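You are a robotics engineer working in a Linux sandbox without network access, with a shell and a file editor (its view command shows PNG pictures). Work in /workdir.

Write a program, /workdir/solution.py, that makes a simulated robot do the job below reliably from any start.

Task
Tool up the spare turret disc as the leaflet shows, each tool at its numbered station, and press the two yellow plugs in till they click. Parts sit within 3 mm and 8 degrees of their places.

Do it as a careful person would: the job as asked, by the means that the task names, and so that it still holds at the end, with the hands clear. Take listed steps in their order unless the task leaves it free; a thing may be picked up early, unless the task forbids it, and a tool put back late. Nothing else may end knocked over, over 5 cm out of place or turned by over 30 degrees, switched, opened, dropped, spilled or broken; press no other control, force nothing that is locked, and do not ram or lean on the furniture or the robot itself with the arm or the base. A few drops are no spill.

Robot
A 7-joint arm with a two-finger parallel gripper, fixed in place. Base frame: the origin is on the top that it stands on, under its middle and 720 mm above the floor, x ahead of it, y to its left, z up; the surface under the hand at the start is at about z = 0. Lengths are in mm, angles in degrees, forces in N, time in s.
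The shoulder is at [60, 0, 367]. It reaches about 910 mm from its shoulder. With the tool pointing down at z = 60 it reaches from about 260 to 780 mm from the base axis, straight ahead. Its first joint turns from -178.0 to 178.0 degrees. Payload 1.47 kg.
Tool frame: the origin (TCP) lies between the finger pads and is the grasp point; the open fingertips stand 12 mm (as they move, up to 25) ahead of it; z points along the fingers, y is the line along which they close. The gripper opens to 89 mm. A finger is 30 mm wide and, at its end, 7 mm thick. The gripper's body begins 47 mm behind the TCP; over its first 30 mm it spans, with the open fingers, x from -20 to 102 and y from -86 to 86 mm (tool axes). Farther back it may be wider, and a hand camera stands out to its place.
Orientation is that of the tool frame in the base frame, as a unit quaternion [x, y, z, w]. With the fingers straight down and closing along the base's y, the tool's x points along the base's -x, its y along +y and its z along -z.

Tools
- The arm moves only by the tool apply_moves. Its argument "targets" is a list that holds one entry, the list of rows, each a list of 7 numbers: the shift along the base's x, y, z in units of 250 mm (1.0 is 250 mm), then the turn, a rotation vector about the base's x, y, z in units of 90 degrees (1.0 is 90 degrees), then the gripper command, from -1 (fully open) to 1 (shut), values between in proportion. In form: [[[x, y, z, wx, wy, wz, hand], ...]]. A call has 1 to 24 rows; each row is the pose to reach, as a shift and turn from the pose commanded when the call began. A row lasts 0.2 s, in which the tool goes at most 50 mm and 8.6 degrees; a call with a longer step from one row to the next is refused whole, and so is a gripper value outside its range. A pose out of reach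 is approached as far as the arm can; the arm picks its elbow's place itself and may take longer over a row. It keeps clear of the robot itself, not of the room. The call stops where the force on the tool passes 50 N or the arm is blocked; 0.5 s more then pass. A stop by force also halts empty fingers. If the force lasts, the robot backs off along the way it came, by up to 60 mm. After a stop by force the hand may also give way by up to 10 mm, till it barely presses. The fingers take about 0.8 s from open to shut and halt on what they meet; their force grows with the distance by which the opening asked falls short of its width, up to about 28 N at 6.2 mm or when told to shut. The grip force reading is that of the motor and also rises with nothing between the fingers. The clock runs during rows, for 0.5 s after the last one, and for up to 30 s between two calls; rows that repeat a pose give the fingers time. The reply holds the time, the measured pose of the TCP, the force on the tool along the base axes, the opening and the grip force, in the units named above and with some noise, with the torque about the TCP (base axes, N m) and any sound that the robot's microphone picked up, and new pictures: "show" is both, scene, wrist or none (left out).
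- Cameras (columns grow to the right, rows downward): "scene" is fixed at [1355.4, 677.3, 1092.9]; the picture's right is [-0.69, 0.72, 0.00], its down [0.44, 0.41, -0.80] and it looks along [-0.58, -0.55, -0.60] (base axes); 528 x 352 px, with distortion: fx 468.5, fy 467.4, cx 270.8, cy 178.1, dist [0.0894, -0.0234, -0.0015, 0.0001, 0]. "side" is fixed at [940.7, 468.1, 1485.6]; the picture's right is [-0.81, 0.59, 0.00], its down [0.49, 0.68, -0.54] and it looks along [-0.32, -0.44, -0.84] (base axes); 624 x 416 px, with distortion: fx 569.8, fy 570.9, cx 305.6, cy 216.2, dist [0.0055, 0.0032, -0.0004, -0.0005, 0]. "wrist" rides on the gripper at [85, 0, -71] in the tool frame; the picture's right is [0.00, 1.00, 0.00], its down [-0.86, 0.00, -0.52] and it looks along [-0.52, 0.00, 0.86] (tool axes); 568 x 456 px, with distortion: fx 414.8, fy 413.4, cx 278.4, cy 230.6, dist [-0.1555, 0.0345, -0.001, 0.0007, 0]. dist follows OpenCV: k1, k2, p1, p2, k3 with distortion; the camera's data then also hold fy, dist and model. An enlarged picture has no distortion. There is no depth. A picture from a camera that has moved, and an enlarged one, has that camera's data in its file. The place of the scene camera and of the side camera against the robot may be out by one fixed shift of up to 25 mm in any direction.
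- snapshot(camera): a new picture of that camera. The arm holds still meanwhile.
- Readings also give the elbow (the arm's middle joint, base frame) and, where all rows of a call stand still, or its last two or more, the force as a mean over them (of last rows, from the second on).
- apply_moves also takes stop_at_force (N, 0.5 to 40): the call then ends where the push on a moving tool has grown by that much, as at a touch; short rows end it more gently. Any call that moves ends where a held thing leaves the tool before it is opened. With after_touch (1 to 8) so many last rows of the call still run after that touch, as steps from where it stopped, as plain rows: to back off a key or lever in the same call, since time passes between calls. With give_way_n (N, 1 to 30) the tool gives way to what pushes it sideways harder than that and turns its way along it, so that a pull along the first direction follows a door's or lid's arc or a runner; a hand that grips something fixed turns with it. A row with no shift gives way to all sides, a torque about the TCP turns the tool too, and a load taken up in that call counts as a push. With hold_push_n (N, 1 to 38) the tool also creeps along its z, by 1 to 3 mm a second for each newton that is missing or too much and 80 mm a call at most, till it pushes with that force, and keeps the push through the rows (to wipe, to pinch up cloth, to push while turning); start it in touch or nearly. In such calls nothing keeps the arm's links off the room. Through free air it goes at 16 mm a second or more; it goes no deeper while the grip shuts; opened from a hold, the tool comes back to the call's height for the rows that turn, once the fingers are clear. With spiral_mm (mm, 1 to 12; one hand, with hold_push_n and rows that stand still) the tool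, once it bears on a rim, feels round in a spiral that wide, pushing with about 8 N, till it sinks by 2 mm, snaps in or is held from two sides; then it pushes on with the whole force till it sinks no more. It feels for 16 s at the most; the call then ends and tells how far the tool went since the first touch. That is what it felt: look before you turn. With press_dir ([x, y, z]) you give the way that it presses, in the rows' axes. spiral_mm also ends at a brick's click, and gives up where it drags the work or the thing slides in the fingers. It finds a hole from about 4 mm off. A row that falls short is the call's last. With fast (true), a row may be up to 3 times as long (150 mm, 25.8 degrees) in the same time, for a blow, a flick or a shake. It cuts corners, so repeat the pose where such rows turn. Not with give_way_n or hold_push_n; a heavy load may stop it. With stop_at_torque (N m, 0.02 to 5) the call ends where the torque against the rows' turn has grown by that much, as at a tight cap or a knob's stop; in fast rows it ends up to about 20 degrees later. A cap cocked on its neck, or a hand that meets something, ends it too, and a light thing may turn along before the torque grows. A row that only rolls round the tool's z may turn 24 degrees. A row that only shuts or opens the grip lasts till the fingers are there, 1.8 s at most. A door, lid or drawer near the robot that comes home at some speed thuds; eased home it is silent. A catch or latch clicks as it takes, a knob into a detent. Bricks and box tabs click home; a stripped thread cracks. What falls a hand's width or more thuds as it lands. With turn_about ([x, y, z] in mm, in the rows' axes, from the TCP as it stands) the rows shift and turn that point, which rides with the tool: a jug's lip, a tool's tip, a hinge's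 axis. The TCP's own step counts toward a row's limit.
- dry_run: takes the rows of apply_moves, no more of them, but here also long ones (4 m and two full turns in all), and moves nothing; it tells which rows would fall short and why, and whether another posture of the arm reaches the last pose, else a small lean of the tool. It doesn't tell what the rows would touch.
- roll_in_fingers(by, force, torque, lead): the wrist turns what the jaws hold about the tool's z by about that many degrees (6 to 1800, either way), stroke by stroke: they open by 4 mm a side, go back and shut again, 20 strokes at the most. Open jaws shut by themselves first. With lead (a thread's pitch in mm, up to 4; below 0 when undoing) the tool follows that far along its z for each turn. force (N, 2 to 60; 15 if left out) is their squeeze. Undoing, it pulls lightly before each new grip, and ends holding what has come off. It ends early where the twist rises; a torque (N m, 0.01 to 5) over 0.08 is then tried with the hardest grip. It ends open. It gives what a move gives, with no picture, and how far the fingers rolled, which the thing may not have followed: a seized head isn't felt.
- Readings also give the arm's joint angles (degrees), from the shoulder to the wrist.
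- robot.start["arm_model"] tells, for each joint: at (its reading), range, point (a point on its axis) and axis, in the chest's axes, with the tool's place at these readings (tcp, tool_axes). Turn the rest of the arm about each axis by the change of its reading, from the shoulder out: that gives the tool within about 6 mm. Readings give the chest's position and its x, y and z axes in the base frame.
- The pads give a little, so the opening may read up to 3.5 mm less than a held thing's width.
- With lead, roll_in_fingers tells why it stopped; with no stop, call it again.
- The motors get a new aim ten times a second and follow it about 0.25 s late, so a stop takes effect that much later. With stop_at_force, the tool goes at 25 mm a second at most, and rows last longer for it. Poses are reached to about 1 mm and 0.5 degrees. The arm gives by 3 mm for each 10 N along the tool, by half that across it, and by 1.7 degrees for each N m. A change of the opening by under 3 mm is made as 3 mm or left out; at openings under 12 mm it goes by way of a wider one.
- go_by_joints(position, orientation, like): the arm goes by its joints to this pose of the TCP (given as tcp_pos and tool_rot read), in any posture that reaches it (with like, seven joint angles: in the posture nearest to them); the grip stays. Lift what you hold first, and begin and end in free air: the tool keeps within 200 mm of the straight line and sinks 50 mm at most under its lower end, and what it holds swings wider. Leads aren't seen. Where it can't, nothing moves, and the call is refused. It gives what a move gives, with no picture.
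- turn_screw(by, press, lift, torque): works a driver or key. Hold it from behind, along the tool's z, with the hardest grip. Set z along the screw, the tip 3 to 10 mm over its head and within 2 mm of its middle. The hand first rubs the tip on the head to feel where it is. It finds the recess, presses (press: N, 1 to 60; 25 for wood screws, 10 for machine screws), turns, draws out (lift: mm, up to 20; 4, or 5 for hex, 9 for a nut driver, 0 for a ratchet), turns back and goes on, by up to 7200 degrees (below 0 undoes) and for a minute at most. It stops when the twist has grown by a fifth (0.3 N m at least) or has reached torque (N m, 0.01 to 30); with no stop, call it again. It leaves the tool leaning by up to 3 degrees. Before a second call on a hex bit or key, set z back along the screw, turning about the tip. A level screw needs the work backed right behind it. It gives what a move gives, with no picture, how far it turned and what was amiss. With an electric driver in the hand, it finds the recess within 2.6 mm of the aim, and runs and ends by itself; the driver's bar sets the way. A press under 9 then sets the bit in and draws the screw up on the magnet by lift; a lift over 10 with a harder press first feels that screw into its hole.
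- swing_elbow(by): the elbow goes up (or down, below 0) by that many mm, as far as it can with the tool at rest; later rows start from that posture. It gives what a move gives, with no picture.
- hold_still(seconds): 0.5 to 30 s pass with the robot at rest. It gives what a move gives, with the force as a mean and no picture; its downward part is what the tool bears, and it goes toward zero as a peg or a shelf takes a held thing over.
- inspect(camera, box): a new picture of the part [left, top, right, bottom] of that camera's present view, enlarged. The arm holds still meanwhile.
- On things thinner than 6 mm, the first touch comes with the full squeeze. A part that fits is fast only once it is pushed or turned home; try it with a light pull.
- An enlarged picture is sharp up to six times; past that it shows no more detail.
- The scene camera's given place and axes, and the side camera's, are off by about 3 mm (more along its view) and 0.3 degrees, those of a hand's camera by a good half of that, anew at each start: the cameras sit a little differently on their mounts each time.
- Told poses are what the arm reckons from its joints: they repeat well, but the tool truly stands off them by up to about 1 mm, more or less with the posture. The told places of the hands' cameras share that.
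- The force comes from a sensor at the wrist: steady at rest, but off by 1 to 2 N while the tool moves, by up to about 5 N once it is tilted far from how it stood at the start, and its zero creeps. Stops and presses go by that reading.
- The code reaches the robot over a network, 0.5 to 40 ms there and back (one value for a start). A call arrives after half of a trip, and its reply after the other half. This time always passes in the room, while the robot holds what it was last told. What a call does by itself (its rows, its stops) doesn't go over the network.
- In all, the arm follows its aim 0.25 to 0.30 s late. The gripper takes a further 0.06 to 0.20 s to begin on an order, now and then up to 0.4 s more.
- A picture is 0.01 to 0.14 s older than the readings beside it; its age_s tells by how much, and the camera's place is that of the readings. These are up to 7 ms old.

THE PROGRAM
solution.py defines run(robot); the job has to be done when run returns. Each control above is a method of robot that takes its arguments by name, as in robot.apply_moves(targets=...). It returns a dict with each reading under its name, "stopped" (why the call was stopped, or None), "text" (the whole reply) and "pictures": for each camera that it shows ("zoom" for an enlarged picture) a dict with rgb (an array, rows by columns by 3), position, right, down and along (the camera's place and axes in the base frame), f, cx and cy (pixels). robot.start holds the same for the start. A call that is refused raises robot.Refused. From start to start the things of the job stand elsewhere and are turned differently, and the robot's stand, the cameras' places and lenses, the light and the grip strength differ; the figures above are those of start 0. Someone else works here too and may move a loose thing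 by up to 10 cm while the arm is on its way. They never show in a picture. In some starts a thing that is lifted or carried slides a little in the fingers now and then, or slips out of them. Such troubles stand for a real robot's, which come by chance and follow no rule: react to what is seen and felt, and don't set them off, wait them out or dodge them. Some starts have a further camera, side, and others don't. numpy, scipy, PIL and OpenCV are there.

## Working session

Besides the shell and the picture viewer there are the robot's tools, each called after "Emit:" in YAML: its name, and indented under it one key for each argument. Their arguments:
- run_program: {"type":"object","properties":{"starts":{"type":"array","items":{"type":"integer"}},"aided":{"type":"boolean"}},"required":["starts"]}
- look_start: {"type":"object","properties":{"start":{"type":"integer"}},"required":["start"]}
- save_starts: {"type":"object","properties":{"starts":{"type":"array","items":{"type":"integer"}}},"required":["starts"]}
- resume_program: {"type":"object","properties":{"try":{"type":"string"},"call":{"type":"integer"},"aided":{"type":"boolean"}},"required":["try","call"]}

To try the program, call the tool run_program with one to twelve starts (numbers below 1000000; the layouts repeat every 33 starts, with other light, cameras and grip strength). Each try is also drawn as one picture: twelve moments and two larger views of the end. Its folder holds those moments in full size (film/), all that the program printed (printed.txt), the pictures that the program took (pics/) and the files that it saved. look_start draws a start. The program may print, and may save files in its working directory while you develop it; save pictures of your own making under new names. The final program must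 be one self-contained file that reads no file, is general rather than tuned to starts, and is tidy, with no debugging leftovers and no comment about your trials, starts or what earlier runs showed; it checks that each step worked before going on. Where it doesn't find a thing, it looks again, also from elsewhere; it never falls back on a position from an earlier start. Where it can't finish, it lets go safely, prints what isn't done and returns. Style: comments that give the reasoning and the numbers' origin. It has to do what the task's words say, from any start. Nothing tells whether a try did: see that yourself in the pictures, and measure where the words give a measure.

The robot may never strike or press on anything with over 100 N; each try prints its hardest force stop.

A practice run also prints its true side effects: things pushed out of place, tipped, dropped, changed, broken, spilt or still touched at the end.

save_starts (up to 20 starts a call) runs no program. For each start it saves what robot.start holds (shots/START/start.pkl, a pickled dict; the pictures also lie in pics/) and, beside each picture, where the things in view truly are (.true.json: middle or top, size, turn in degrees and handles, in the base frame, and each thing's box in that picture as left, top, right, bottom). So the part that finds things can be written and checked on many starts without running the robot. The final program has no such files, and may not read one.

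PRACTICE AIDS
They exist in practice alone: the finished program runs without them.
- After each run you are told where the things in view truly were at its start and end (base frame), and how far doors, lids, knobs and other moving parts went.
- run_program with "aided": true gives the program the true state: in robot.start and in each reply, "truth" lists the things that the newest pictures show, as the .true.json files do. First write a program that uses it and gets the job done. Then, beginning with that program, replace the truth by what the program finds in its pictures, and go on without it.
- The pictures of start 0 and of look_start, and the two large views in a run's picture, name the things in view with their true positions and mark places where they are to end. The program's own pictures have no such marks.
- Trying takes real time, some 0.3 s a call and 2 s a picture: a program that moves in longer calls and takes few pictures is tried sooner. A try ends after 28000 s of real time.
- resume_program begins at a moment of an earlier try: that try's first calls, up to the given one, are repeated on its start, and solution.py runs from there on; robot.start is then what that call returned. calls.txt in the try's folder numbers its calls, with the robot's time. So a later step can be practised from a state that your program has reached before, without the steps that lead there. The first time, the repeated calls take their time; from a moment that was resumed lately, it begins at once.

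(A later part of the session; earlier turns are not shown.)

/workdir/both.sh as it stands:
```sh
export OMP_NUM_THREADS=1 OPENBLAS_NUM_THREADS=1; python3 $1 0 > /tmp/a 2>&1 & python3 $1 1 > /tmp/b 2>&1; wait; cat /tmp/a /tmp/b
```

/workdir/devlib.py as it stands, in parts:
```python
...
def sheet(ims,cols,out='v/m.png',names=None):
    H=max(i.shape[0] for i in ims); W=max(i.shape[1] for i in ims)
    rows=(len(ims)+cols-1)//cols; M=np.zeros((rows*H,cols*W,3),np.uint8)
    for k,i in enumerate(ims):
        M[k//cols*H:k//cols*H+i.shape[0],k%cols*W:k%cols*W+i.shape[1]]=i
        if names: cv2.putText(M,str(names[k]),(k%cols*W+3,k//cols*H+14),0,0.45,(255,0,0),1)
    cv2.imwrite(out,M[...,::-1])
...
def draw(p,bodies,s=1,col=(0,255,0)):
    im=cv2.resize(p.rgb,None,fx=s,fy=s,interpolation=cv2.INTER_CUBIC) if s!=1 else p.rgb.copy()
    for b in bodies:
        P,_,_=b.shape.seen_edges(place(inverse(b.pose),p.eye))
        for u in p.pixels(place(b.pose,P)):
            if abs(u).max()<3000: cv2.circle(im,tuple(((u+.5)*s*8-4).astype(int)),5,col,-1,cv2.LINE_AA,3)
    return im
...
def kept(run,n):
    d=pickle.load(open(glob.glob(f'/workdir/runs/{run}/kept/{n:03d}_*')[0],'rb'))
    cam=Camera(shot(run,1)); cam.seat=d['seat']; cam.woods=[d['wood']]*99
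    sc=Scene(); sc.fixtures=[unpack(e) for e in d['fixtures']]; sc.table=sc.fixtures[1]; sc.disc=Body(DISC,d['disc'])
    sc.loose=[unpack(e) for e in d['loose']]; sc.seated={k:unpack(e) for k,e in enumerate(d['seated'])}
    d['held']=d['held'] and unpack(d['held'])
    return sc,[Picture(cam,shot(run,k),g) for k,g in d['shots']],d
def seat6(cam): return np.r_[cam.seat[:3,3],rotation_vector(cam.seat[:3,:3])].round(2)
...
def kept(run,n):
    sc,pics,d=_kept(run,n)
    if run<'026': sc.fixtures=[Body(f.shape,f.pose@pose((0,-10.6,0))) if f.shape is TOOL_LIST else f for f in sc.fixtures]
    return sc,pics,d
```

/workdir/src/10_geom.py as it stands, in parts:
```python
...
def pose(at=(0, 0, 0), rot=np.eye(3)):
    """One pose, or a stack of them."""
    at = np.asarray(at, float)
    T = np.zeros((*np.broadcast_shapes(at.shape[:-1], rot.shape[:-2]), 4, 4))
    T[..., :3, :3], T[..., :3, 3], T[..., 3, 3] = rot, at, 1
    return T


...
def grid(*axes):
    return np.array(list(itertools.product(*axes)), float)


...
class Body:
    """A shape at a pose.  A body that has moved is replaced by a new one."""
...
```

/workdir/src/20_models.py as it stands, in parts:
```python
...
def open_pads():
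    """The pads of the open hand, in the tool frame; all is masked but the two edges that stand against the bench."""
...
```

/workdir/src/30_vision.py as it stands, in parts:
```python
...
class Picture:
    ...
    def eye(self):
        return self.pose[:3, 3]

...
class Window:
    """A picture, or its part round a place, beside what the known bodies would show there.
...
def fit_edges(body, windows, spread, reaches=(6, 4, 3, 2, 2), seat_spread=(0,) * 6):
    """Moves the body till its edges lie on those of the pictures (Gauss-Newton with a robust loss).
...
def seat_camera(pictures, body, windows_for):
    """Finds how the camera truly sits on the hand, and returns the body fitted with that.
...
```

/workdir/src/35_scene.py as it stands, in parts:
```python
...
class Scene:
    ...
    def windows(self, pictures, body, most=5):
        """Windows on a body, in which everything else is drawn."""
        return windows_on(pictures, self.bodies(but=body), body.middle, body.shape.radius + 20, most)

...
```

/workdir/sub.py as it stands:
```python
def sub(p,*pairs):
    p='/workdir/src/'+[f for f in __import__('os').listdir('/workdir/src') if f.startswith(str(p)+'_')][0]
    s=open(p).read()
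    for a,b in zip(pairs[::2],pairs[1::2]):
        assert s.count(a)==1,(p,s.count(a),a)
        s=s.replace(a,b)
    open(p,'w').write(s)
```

```bash
cd /workdir && for r in runs/02[345]_*; do echo -n "${r:5} "; grep -E "^ *[0-9]+ +[0-9.]+ disc " $r/log.txt | cut -c12-100 | tr '\n' ' '; echo; done; sed -n 1,22p runs/025_start32/log.txt | cut -c1-160
```

```text
023_start10 disc z -0.88 disc [250.5 -280.1 0.0] 89.80 0.34 [1.4 0.0 3.3] 
023_start11 disc z -1.58 disc [349.5 -228.9 0.0] 90.05 0.33 [-0.4 0.6 -1.5] 
023_start12 disc z -1.66 disc [248.8 -229.6 0.0] 89.75 0.34 [-0.8 0.4 0.9] 
023_start2 disc z -1.20 disc [250.3 -280.1 0.0] 90.13 0.33 [-0.7 2.2 2.1] 
023_start3 disc z -1.14 disc [199.7 -280.0 0.0] 90.07 0.32 [-0.4 0.3 -3.7] 
023_start4 disc z -2.01 disc [198.7 -279.8 0.0] 90.13 0.28 [-0.7 -0.1 0.6] 
023_start6 disc z -1.54 disc [199.8 -228.7 0.0] 90.00 0.34 [0.4 0.4 3.4] 
023_start7 disc z -0.74 disc [301.3 -279.2 0.0] 89.78 0.34 [0.3 1.0 -3.9] 
023_start8 disc z -2.03 disc [299.1 -279.9 0.0] 90.09 0.34 [-2.4 1.3 0.5] 
023_start9 disc z -1.24 disc [410.0 84.6 0.0] 134.95 0.34 [0.3 0.4 0.2] 
024_start15 disc z -0.98 disc [374.9 -20.4 0.0] 135.07 0.34 [-0.3 0.1 3.5] 
024_start16 disc z -1.10 disc [199.8 -279.0 0.0] 90.06 0.35 [-0.6 1.8 1.0] 
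024_start17 disc z -1.29 disc [250.6 -280.3 0.0] 89.92 0.34 [0.6 -0.1 -3.3] 
024_start18 disc z -1.46 disc [298.9 -229.6 0.0] 89.95 0.33 [0.5 1.2 0.9] 
024_start19 disc z -1.17 disc [299.7 -280.2 0.0] 89.84 0.34 [-1.1 0.6 -2.3] 
024_start20 disc z -1.38 disc [409.8 84.5 0.0] 134.91 0.35 [0.0 -0.8 -4.6] 
024_start21 disc z -0.80 disc [249.9 -230.4 0.0] 89.82 0.34 [1.0 0.1 -0.1] 
024_start22 disc z -1.78 disc [298.8 -229.7 0.0] 89.94 0.32 [-0.2 0.0 1.5] 
024_start23 disc z -1.54 disc [409.9 84.5 0.0] 134.88 0.31 [-0.1 -1.0 -0.8] 
024_start24 disc z -1.92 disc [299.9 -279.1 0.0] 90.23 0.33 [0.4 -0.4 3.2] 
025_start0 disc z -1.30 disc [299.8 -279.2 0.0] 90.12 0.34 [-1.7 -1.7 -1.8] 
025_start13 disc z -1.27 disc [299.5 -280.1 0.0] 89.98 0.32 [-0.7 0.3 -0.9] 
025_start25 disc z -1.02 disc [410.2 85.3 0.0] 134.86 0.35 [-0.7 -0.5 0.0] 
025_start26 disc z -1.42 disc [349.9 -230.0 0.0] 89.66 0.34 [-0.1 0.0 -2.1] 
025_start27 disc z -1.12 disc [349.5 -280.7 0.0] 89.75 0.33 [-0.0 1.0 -1.3] 
025_start28 disc z -1.38 disc [349.1 -279.8 0.0] 89.41 0.33 [1.0 -0.6 -5.3] 
025_start29 disc z -1.79 disc [299.4 -280.4 0.0] 89.58 0.33 [1.9 -1.0 1.9] 
025_start30 disc z -1.09 disc [199.6 -280.4 0.0] 90.00 0.32 [-1.3 -0.5 1.8] 
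025_start31 disc z -0.93 disc [399.7 -280.0 0.0] 89.85 0.34 [-0.6 -0.3 1.0] 
025_start32 disc z 1.16 disc [299.7 -280.3 0.0] 90.04 0.31 [-1.1 -2.2 -0.7] 
025_start5 disc z -1.03 disc [409.5 84.2 0.0] 135.46 0.33 [0.4 -0.3 -1.9] 
 25   29.8 fixture alu 0.63 [298.7 -281.0] 89.85
 25   29.8 fixture orange 0.62 [584.5 -252.0] 179.91
 25   29.8 fixture slate 0.74 [33.7 -250.2] -0.09
 25   29.8 fixture paper 0.44 [398.6 -503.8] 0.25
 25   29.8 fixture paper 0.50 [72.6 -637.6] 0.09
 31   43.4 disc z 1.16
 31   43.4 disc [299.7 -280.3 0.0] 90.04 0.31 [-1.1 -2.2 -0.7]
 31   43.4 kept 1 survey pics [1, 2, 3, 4, 5, 6, 7, 8, 9, 10, 11, 12, 13, 14, 15]
 31   43.4     survey round holder [ 612 -444   32] e[-1.7 2.5 2.8] T0/0 dy0 (3046.64 0.67 0.59)
 31   43.4     survey round holder [ 658 -134   32] e[-2.0 1.7 6.1] T0/0 dy0 (5425.39 0.65 0.55)
 31   43.4     survey sleeve [ 174 -367   19] e[4.6 -0.4 5.5] T13/0 dy0 (2274.66 0.70 0.46)
 31   43.4     survey sleeve [  52 -360   19] e[1.4 1.5 6.2] T0/0 dy0 (2700.80 0.69 0.65)
 31   43.4     survey countersink [  19 -413   44] e[1.2 1.9 3.7] T0/0 dy0 (2701.89 0.74 0.56)
 31   43.4     survey sleeve [ -49 -214   25] e[1.9 -0.0 5.8] T5/0 dy0 (660.56 0.55 0.59)
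 31   43.4     survey square holder [ 486 -305   39] e[-1.6 1.6 4.5] T0/0 dy0 (4717.68 0.57 0.58)
 31   43.4     survey plug [ 618 -290   39] e[-2.0 2.0 5.1] T0/0 dy0 (1248.80 0.72 0.61)
 31   43.4     survey plug [ 684 -290   39] e[-1.6 1.7 6.5] T7/0 dy0 (1048.10 0.77 0.54)
 31   43.4     survey EXTRA spot drill [-2.1 -640.6 19.3] T90 (1096.20 0.47 0.62)
 31   43.4     survey EXTRA spot drill [51.8 -640.7 19.1] T89 (542.97 0.43 0.72)
 31   43.4     survey EXTRA spot drill [127.6 -640.7 18.5] T89 (515.53 0.42 0.71)
 31   43.4 ==== plug at station 4
 35   67.8 kept 2 close pics [16, 17]
```

```bash
cd /workdir && cat > t24.py <<'EOF'
from devlib import *
ims=[]
for run in ('025_start32','025_start31','025_start5'):
    sc,pics,d=kept(run,1); cam=pics[0].camera; print(run,seat6(cam)); pads=open_pads(); keepseat=cam.seat
    S=[]
    for p in pics[:12:2]+pics[12:]:
        cam.seat=np.eye(4); _,m,_=fit_edges(Body(pads,p.hand.pose),[Window(p,[])],np.zeros(6),(16,12,8,5,3,2),(3,3,6,0,0,0)); print('   ',seat6(cam)[:3],round(m,2)); S.append(cam.seat)
    cam.seat=np.median(S,axis=0)
    im=draw(pics[4],[Body(pads,pics[4].hand.pose)],4); ims+=[im[1100:1700,200:760],im[1100:1700,1560:2120]]
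sheet(ims,2+0*len(ims))
sheet(ims[::2]+ims[1::2],3)
EOF
python3 t24.py
```

```text
025_start32 [-1.15 -2.16 -0.73 -0.53 -0.16 -0.16]
    [-1.52 -0.94 -0.79] 0.66
    [-1.36 -1.03 -1.12] 0.54
    [-1.65 -0.75 -0.29] 0.6
    [-1.53 -0.89 -0.66] 0.55
    [-1.13 -1.3  -1.79] 0.59
    [-1.21 -1.26 -1.65] 0.49
    [-1.63 -0.81 -0.44] 0.67
    [-0.98 -1.5  -2.29] 0.49
    [-1.87 -0.52  0.33] 0.68
025_start31 [-0.56 -0.33  1.02  0.04 -0.04 -0.02]
    [-0.63 -0.42  1.07] 0.94
    [-0.62 -0.4   1.06] 0.95
    [-0.62 -0.41  0.98] 0.95
    [-0.66 -0.37  1.1 ] 0.91
    [-0.62 -0.4   1.1 ] 0.95
    [-0.64 -0.41  1.04] 0.95
    [-0.6  -0.43  0.94] 0.94
    [-0.62 -0.42  1.04] 0.9
    [-0.62 -0.42  1.04] 0.94
025_start5 [ 0.45 -0.26 -1.94  0.13  0.04  0.04]
    [ 0.48 -0.53 -1.85] 0.94
    [ 0.52 -0.54 -1.83] 0.94
    [ 0.5  -0.54 -1.86] 0.93
    [ 0.5  -0.53 -1.81] 0.93
    [ 0.48 -0.55 -1.84] 0.93
    [ 0.49 -0.54 -1.84] 0.93
    [ 0.49 -0.53 -1.83] 0.93
    [ 0.52 -0.56 -1.95] 0.86
    [ 0.5 -0.5 -1.8] 0.91
```

View /workdir/v/m.png

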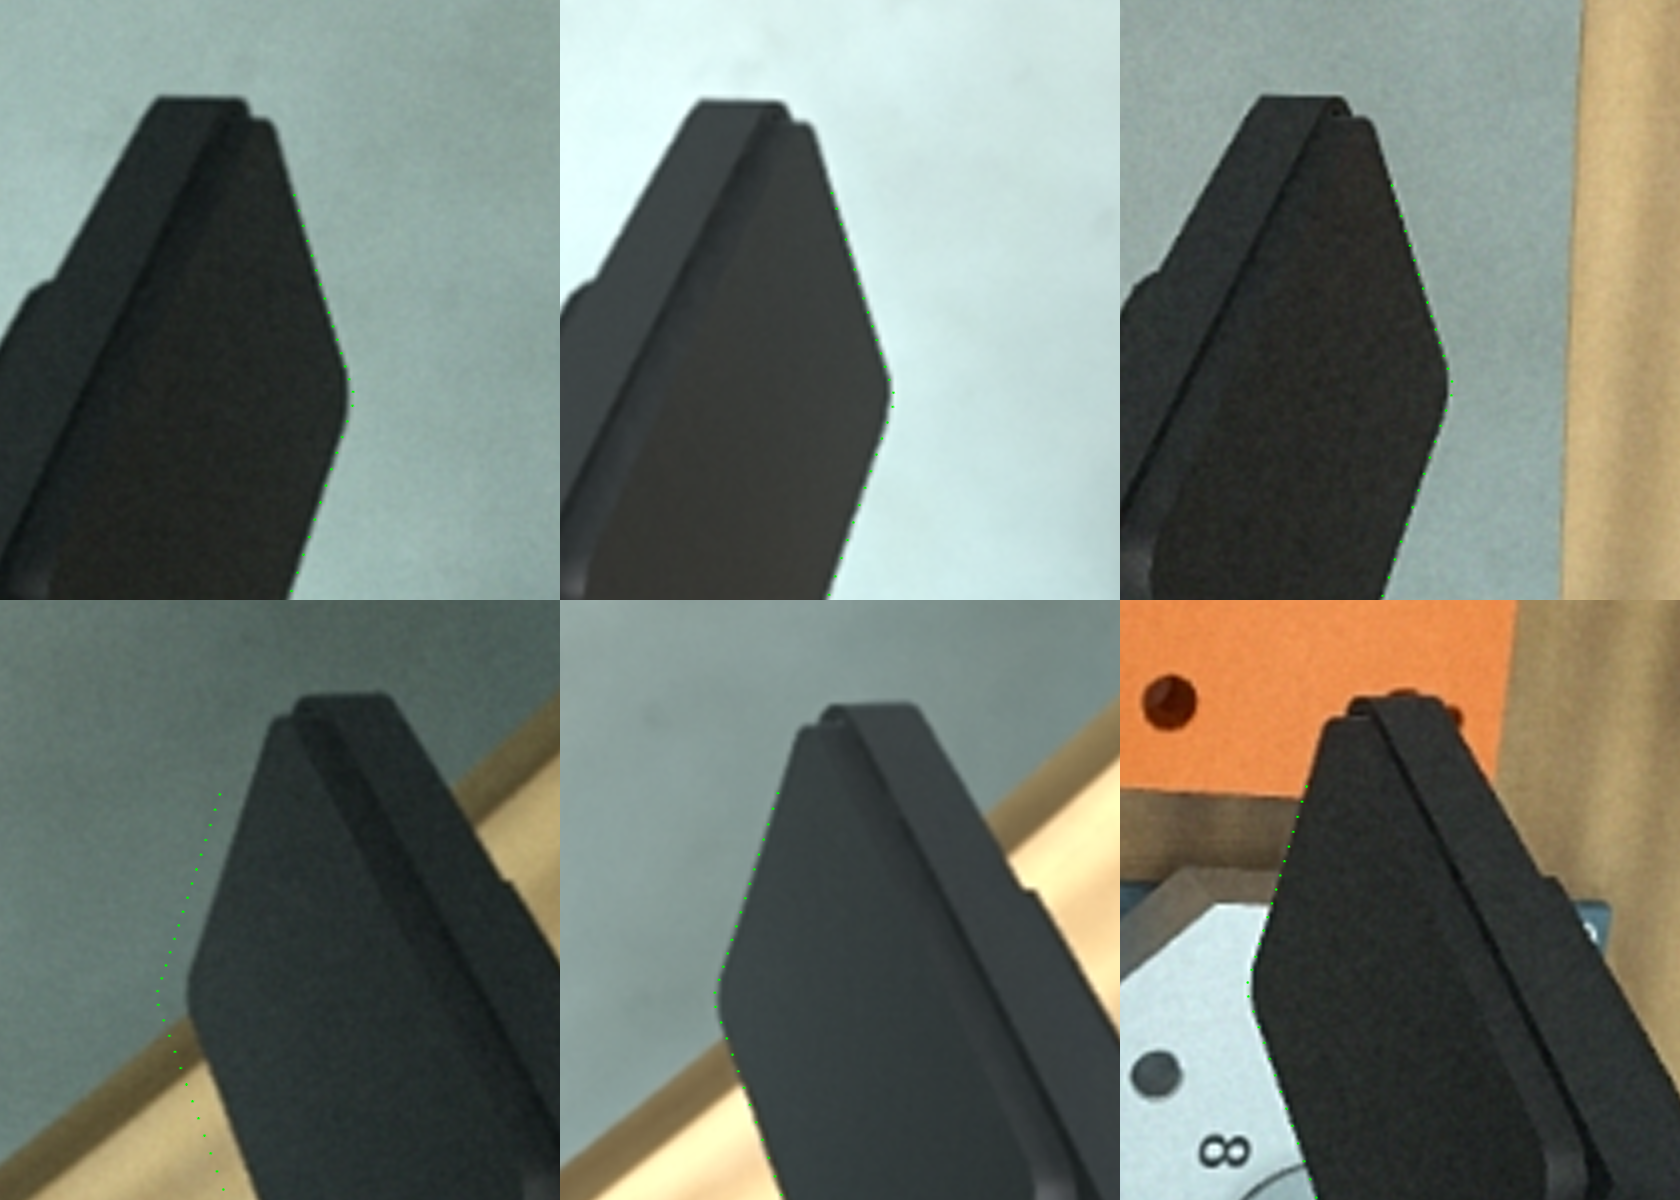

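```bash
cd /workdir && python3 - <<'EOF'
from sub import sub
sub(30, '''    camera, pads, seats = pictures[0].camera, open_pads(), []
    for picture in pictures:
        camera.seat = np.eye(4)
        fit_edges(Body(pads, picture.hand.pose), [Window(picture, [])], np.zeros(6), (16, 12, 8, 5, 3, 2), (3, 3, 6, 0, 0, 0))
        seats.append(camera.seat)
    camera.seat = np.median(seats, axis=0)
''', '''    camera, pads = pictures[0].camera, open_pads()

    def from_pads(picture, seat):
        camera.seat = seat
        _, _, matches = fit_edges(Body(pads, picture.hand.pose), [Window(picture, [])], np.zeros(6),
                                  (16, 12, 8, 5, 3, 2), (3, 3, 6, 0, 0, 0))
        return matches, camera.seat

    # From a start that is far off, the fit may settle on one finger alone.
    starts = pose(grid((-3, 0, 3), (-2, 2), (-5, 0, 5)))
    _, rough = max(map(from_pads, itertools.cycle(pictures), starts), key=lambda fit: fit[0])
    camera.seat = np.median([from_pads(picture, rough)[1] for picture in pictures], axis=0)
''')
EOF
cat > t25.py <<'EOF'
from devlib import *
for r in sorted(glob.glob('runs/02[345]_*'))[int(sys.argv[1])::2]:
    run=r[5:]
    if run=='023_start3': continue
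    sc,pics,d=kept(run,1); cam=pics[0].camera; old=seat6(cam); sc.loose=[]; t=time.time()
    disc=seat_camera(pics[:12:2]+pics[12:],sc.disc,lambda:sc.windows(pics[12:],sc.disc))
    print(run,old,seat6(cam),disc.pose[2,3].round(1),round(time.time()-t,1),'CHANGED' if abs(old-seat6(cam)).max()>.5 else '')
EOF
bash both.sh t25.py
```

```text
023_start10 [ 1.36  0.02  3.28 -0.01  0.13  0.08] [ 1.37  0.06  3.27 -0.    0.13  0.08] -0.9 0.3 
023_start12 [-0.83  0.4   0.9   0.15 -0.01 -0.03] [-0.83  0.41  0.91  0.15 -0.01 -0.03] -1.7 0.3 
023_start6 [0.37 0.41 3.38 0.14 0.04 0.02] [0.37 0.41 3.39 0.14 0.04 0.02] -1.5 0.3 
023_start8 [-2.43  1.27  0.5   0.07  0.19  0.18] [-2.37  1.59  0.21  0.1   0.18  0.16] -1.7 0.3 
024_start15 [-0.29  0.12  3.46 -0.17 -0.11 -0.11] [-0.29  0.13  3.46 -0.17 -0.11 -0.11] -1.0 0.3 
024_start17 [ 0.59 -0.12 -3.29  0.38 -0.    0.01] [ 0.6  -0.13 -3.29  0.38 -0.    0.01] -1.3 0.3 
024_start19 [-1.13  0.56 -2.31  0.05 -0.03 -0.02] [-1.13  0.57 -2.3   0.05 -0.02 -0.03] -1.2 0.3 
024_start21 [ 0.96  0.07 -0.13  0.27 -0.03  0.01] [ 0.97  0.07 -0.13  0.27 -0.03  0.02] -0.8 0.3 
024_start23 [-0.09 -0.96 -0.84  0.27  0.07  0.08] [-0.08 -0.97 -0.85  0.26  0.06  0.08] -1.5 0.3 
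025_start0 [-1.7  -1.66 -1.81 -0.21 -0.    0.01] [-1.71 -1.69 -1.8  -0.22 -0.    0.01] -1.3 0.3 
025_start25 [-0.66 -0.5   0.01  0.03 -0.07 -0.01] [-0.67 -0.51  0.01  0.02 -0.07 -0.01] -1.0 0.3 
025_start27 [-0.04  0.97 -1.25  0.23  0.1   0.07] [-0.31  0.75 -1.17  0.12  0.2  -0.01] -0.8 0.5 
025_start29 [ 1.88 -1.03  1.9  -0.17  0.07  0.05] [ 1.88 -0.88  1.83 -0.15  0.06  0.06] -1.7 0.3 
025_start31 [-0.56 -0.33  1.02  0.04 -0.04 -0.02] [-0.55 -0.35  1.03  0.03 -0.04 -0.02] -0.9 0.3 
025_start5 [ 0.45 -0.26 -1.94  0.13  0.04  0.04] [ 0.44 -0.26 -1.94  0.13  0.04  0.04] -1.0 0.3 
023_start11 [-0.39  0.6  -1.51  0.12  0.04  0.03] [-0.41  0.59 -1.51  0.12  0.05  0.03] -1.6 0.3 
023_start2 [-0.69  2.23  2.09  0.13 -0.03  0.02] [-0.7   2.23  2.09  0.13 -0.03  0.01] -1.2 0.3 
023_start4 [-0.75 -0.05  0.56 -0.1   0.03  0.03] [-0.77 -0.05  0.57 -0.1   0.03  0.02] -2.0 0.3 
023_start7 [ 0.27  1.01 -3.91  0.2   0.13  0.09] [-0.36  0.89 -3.85  0.13  0.34 -0.15] -0.5 0.5 CHANGED
023_start9 [0.25 0.36 0.24 0.19 0.11 0.11] [0.25 0.35 0.25 0.19 0.11 0.11] -1.2 0.3 
024_start16 [-0.62  1.85  0.98  0.18 -0.07 -0.01] [-0.63  1.86  0.98  0.19 -0.06 -0.01] -1.1 0.3 
024_start18 [ 0.51  1.21  0.89  0.06  0.01 -0.02] [ 0.52  1.21  0.89  0.06  0.   -0.01] -1.5 0.3 
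024_start20 [ 0.03 -0.76 -4.62  0.12  0.07  0.04] [ 0.03 -0.78 -4.62  0.11  0.07  0.04] -1.4 0.3 
024_start22 [-0.17  0.03  1.49 -0.   -0.01  0.09] [-0.18  0.02  1.5  -0.01 -0.01  0.09] -1.8 0.3 
024_start24 [ 0.43 -0.44  3.2  -0.03  0.11  0.06] [ 0.59 -0.54  3.24 -0.08  0.07  0.15] -1.8 0.5 
025_start13 [-0.67  0.31 -0.94  0.43  0.16  0.12] [-0.67  0.3  -0.93  0.42  0.16  0.12] -1.3 0.3 
025_start26 [-0.12  0.03 -2.06 -0.02  0.05  0.04] [-0.79 -0.2  -1.98 -0.12  0.28 -0.22] -1.1 0.4 CHANGED
025_start28 [ 0.96 -0.55 -5.27  0.06  0.01  0.04] [ 1.   -0.57 -5.26  0.06 -0.    0.06] -1.4 0.3 
025_start30 [-1.28 -0.53  1.77  0.18 -0.05  0.03] [-1.29 -0.54  1.77  0.18 -0.05  0.02] -1.1 0.3 
025_start32 [-1.15 -2.16 -0.73 -0.53 -0.16 -0.16] [-2.69  0.61  1.94  0.2   0.08  0.  ] -1.1 0.3 CHANGED
```

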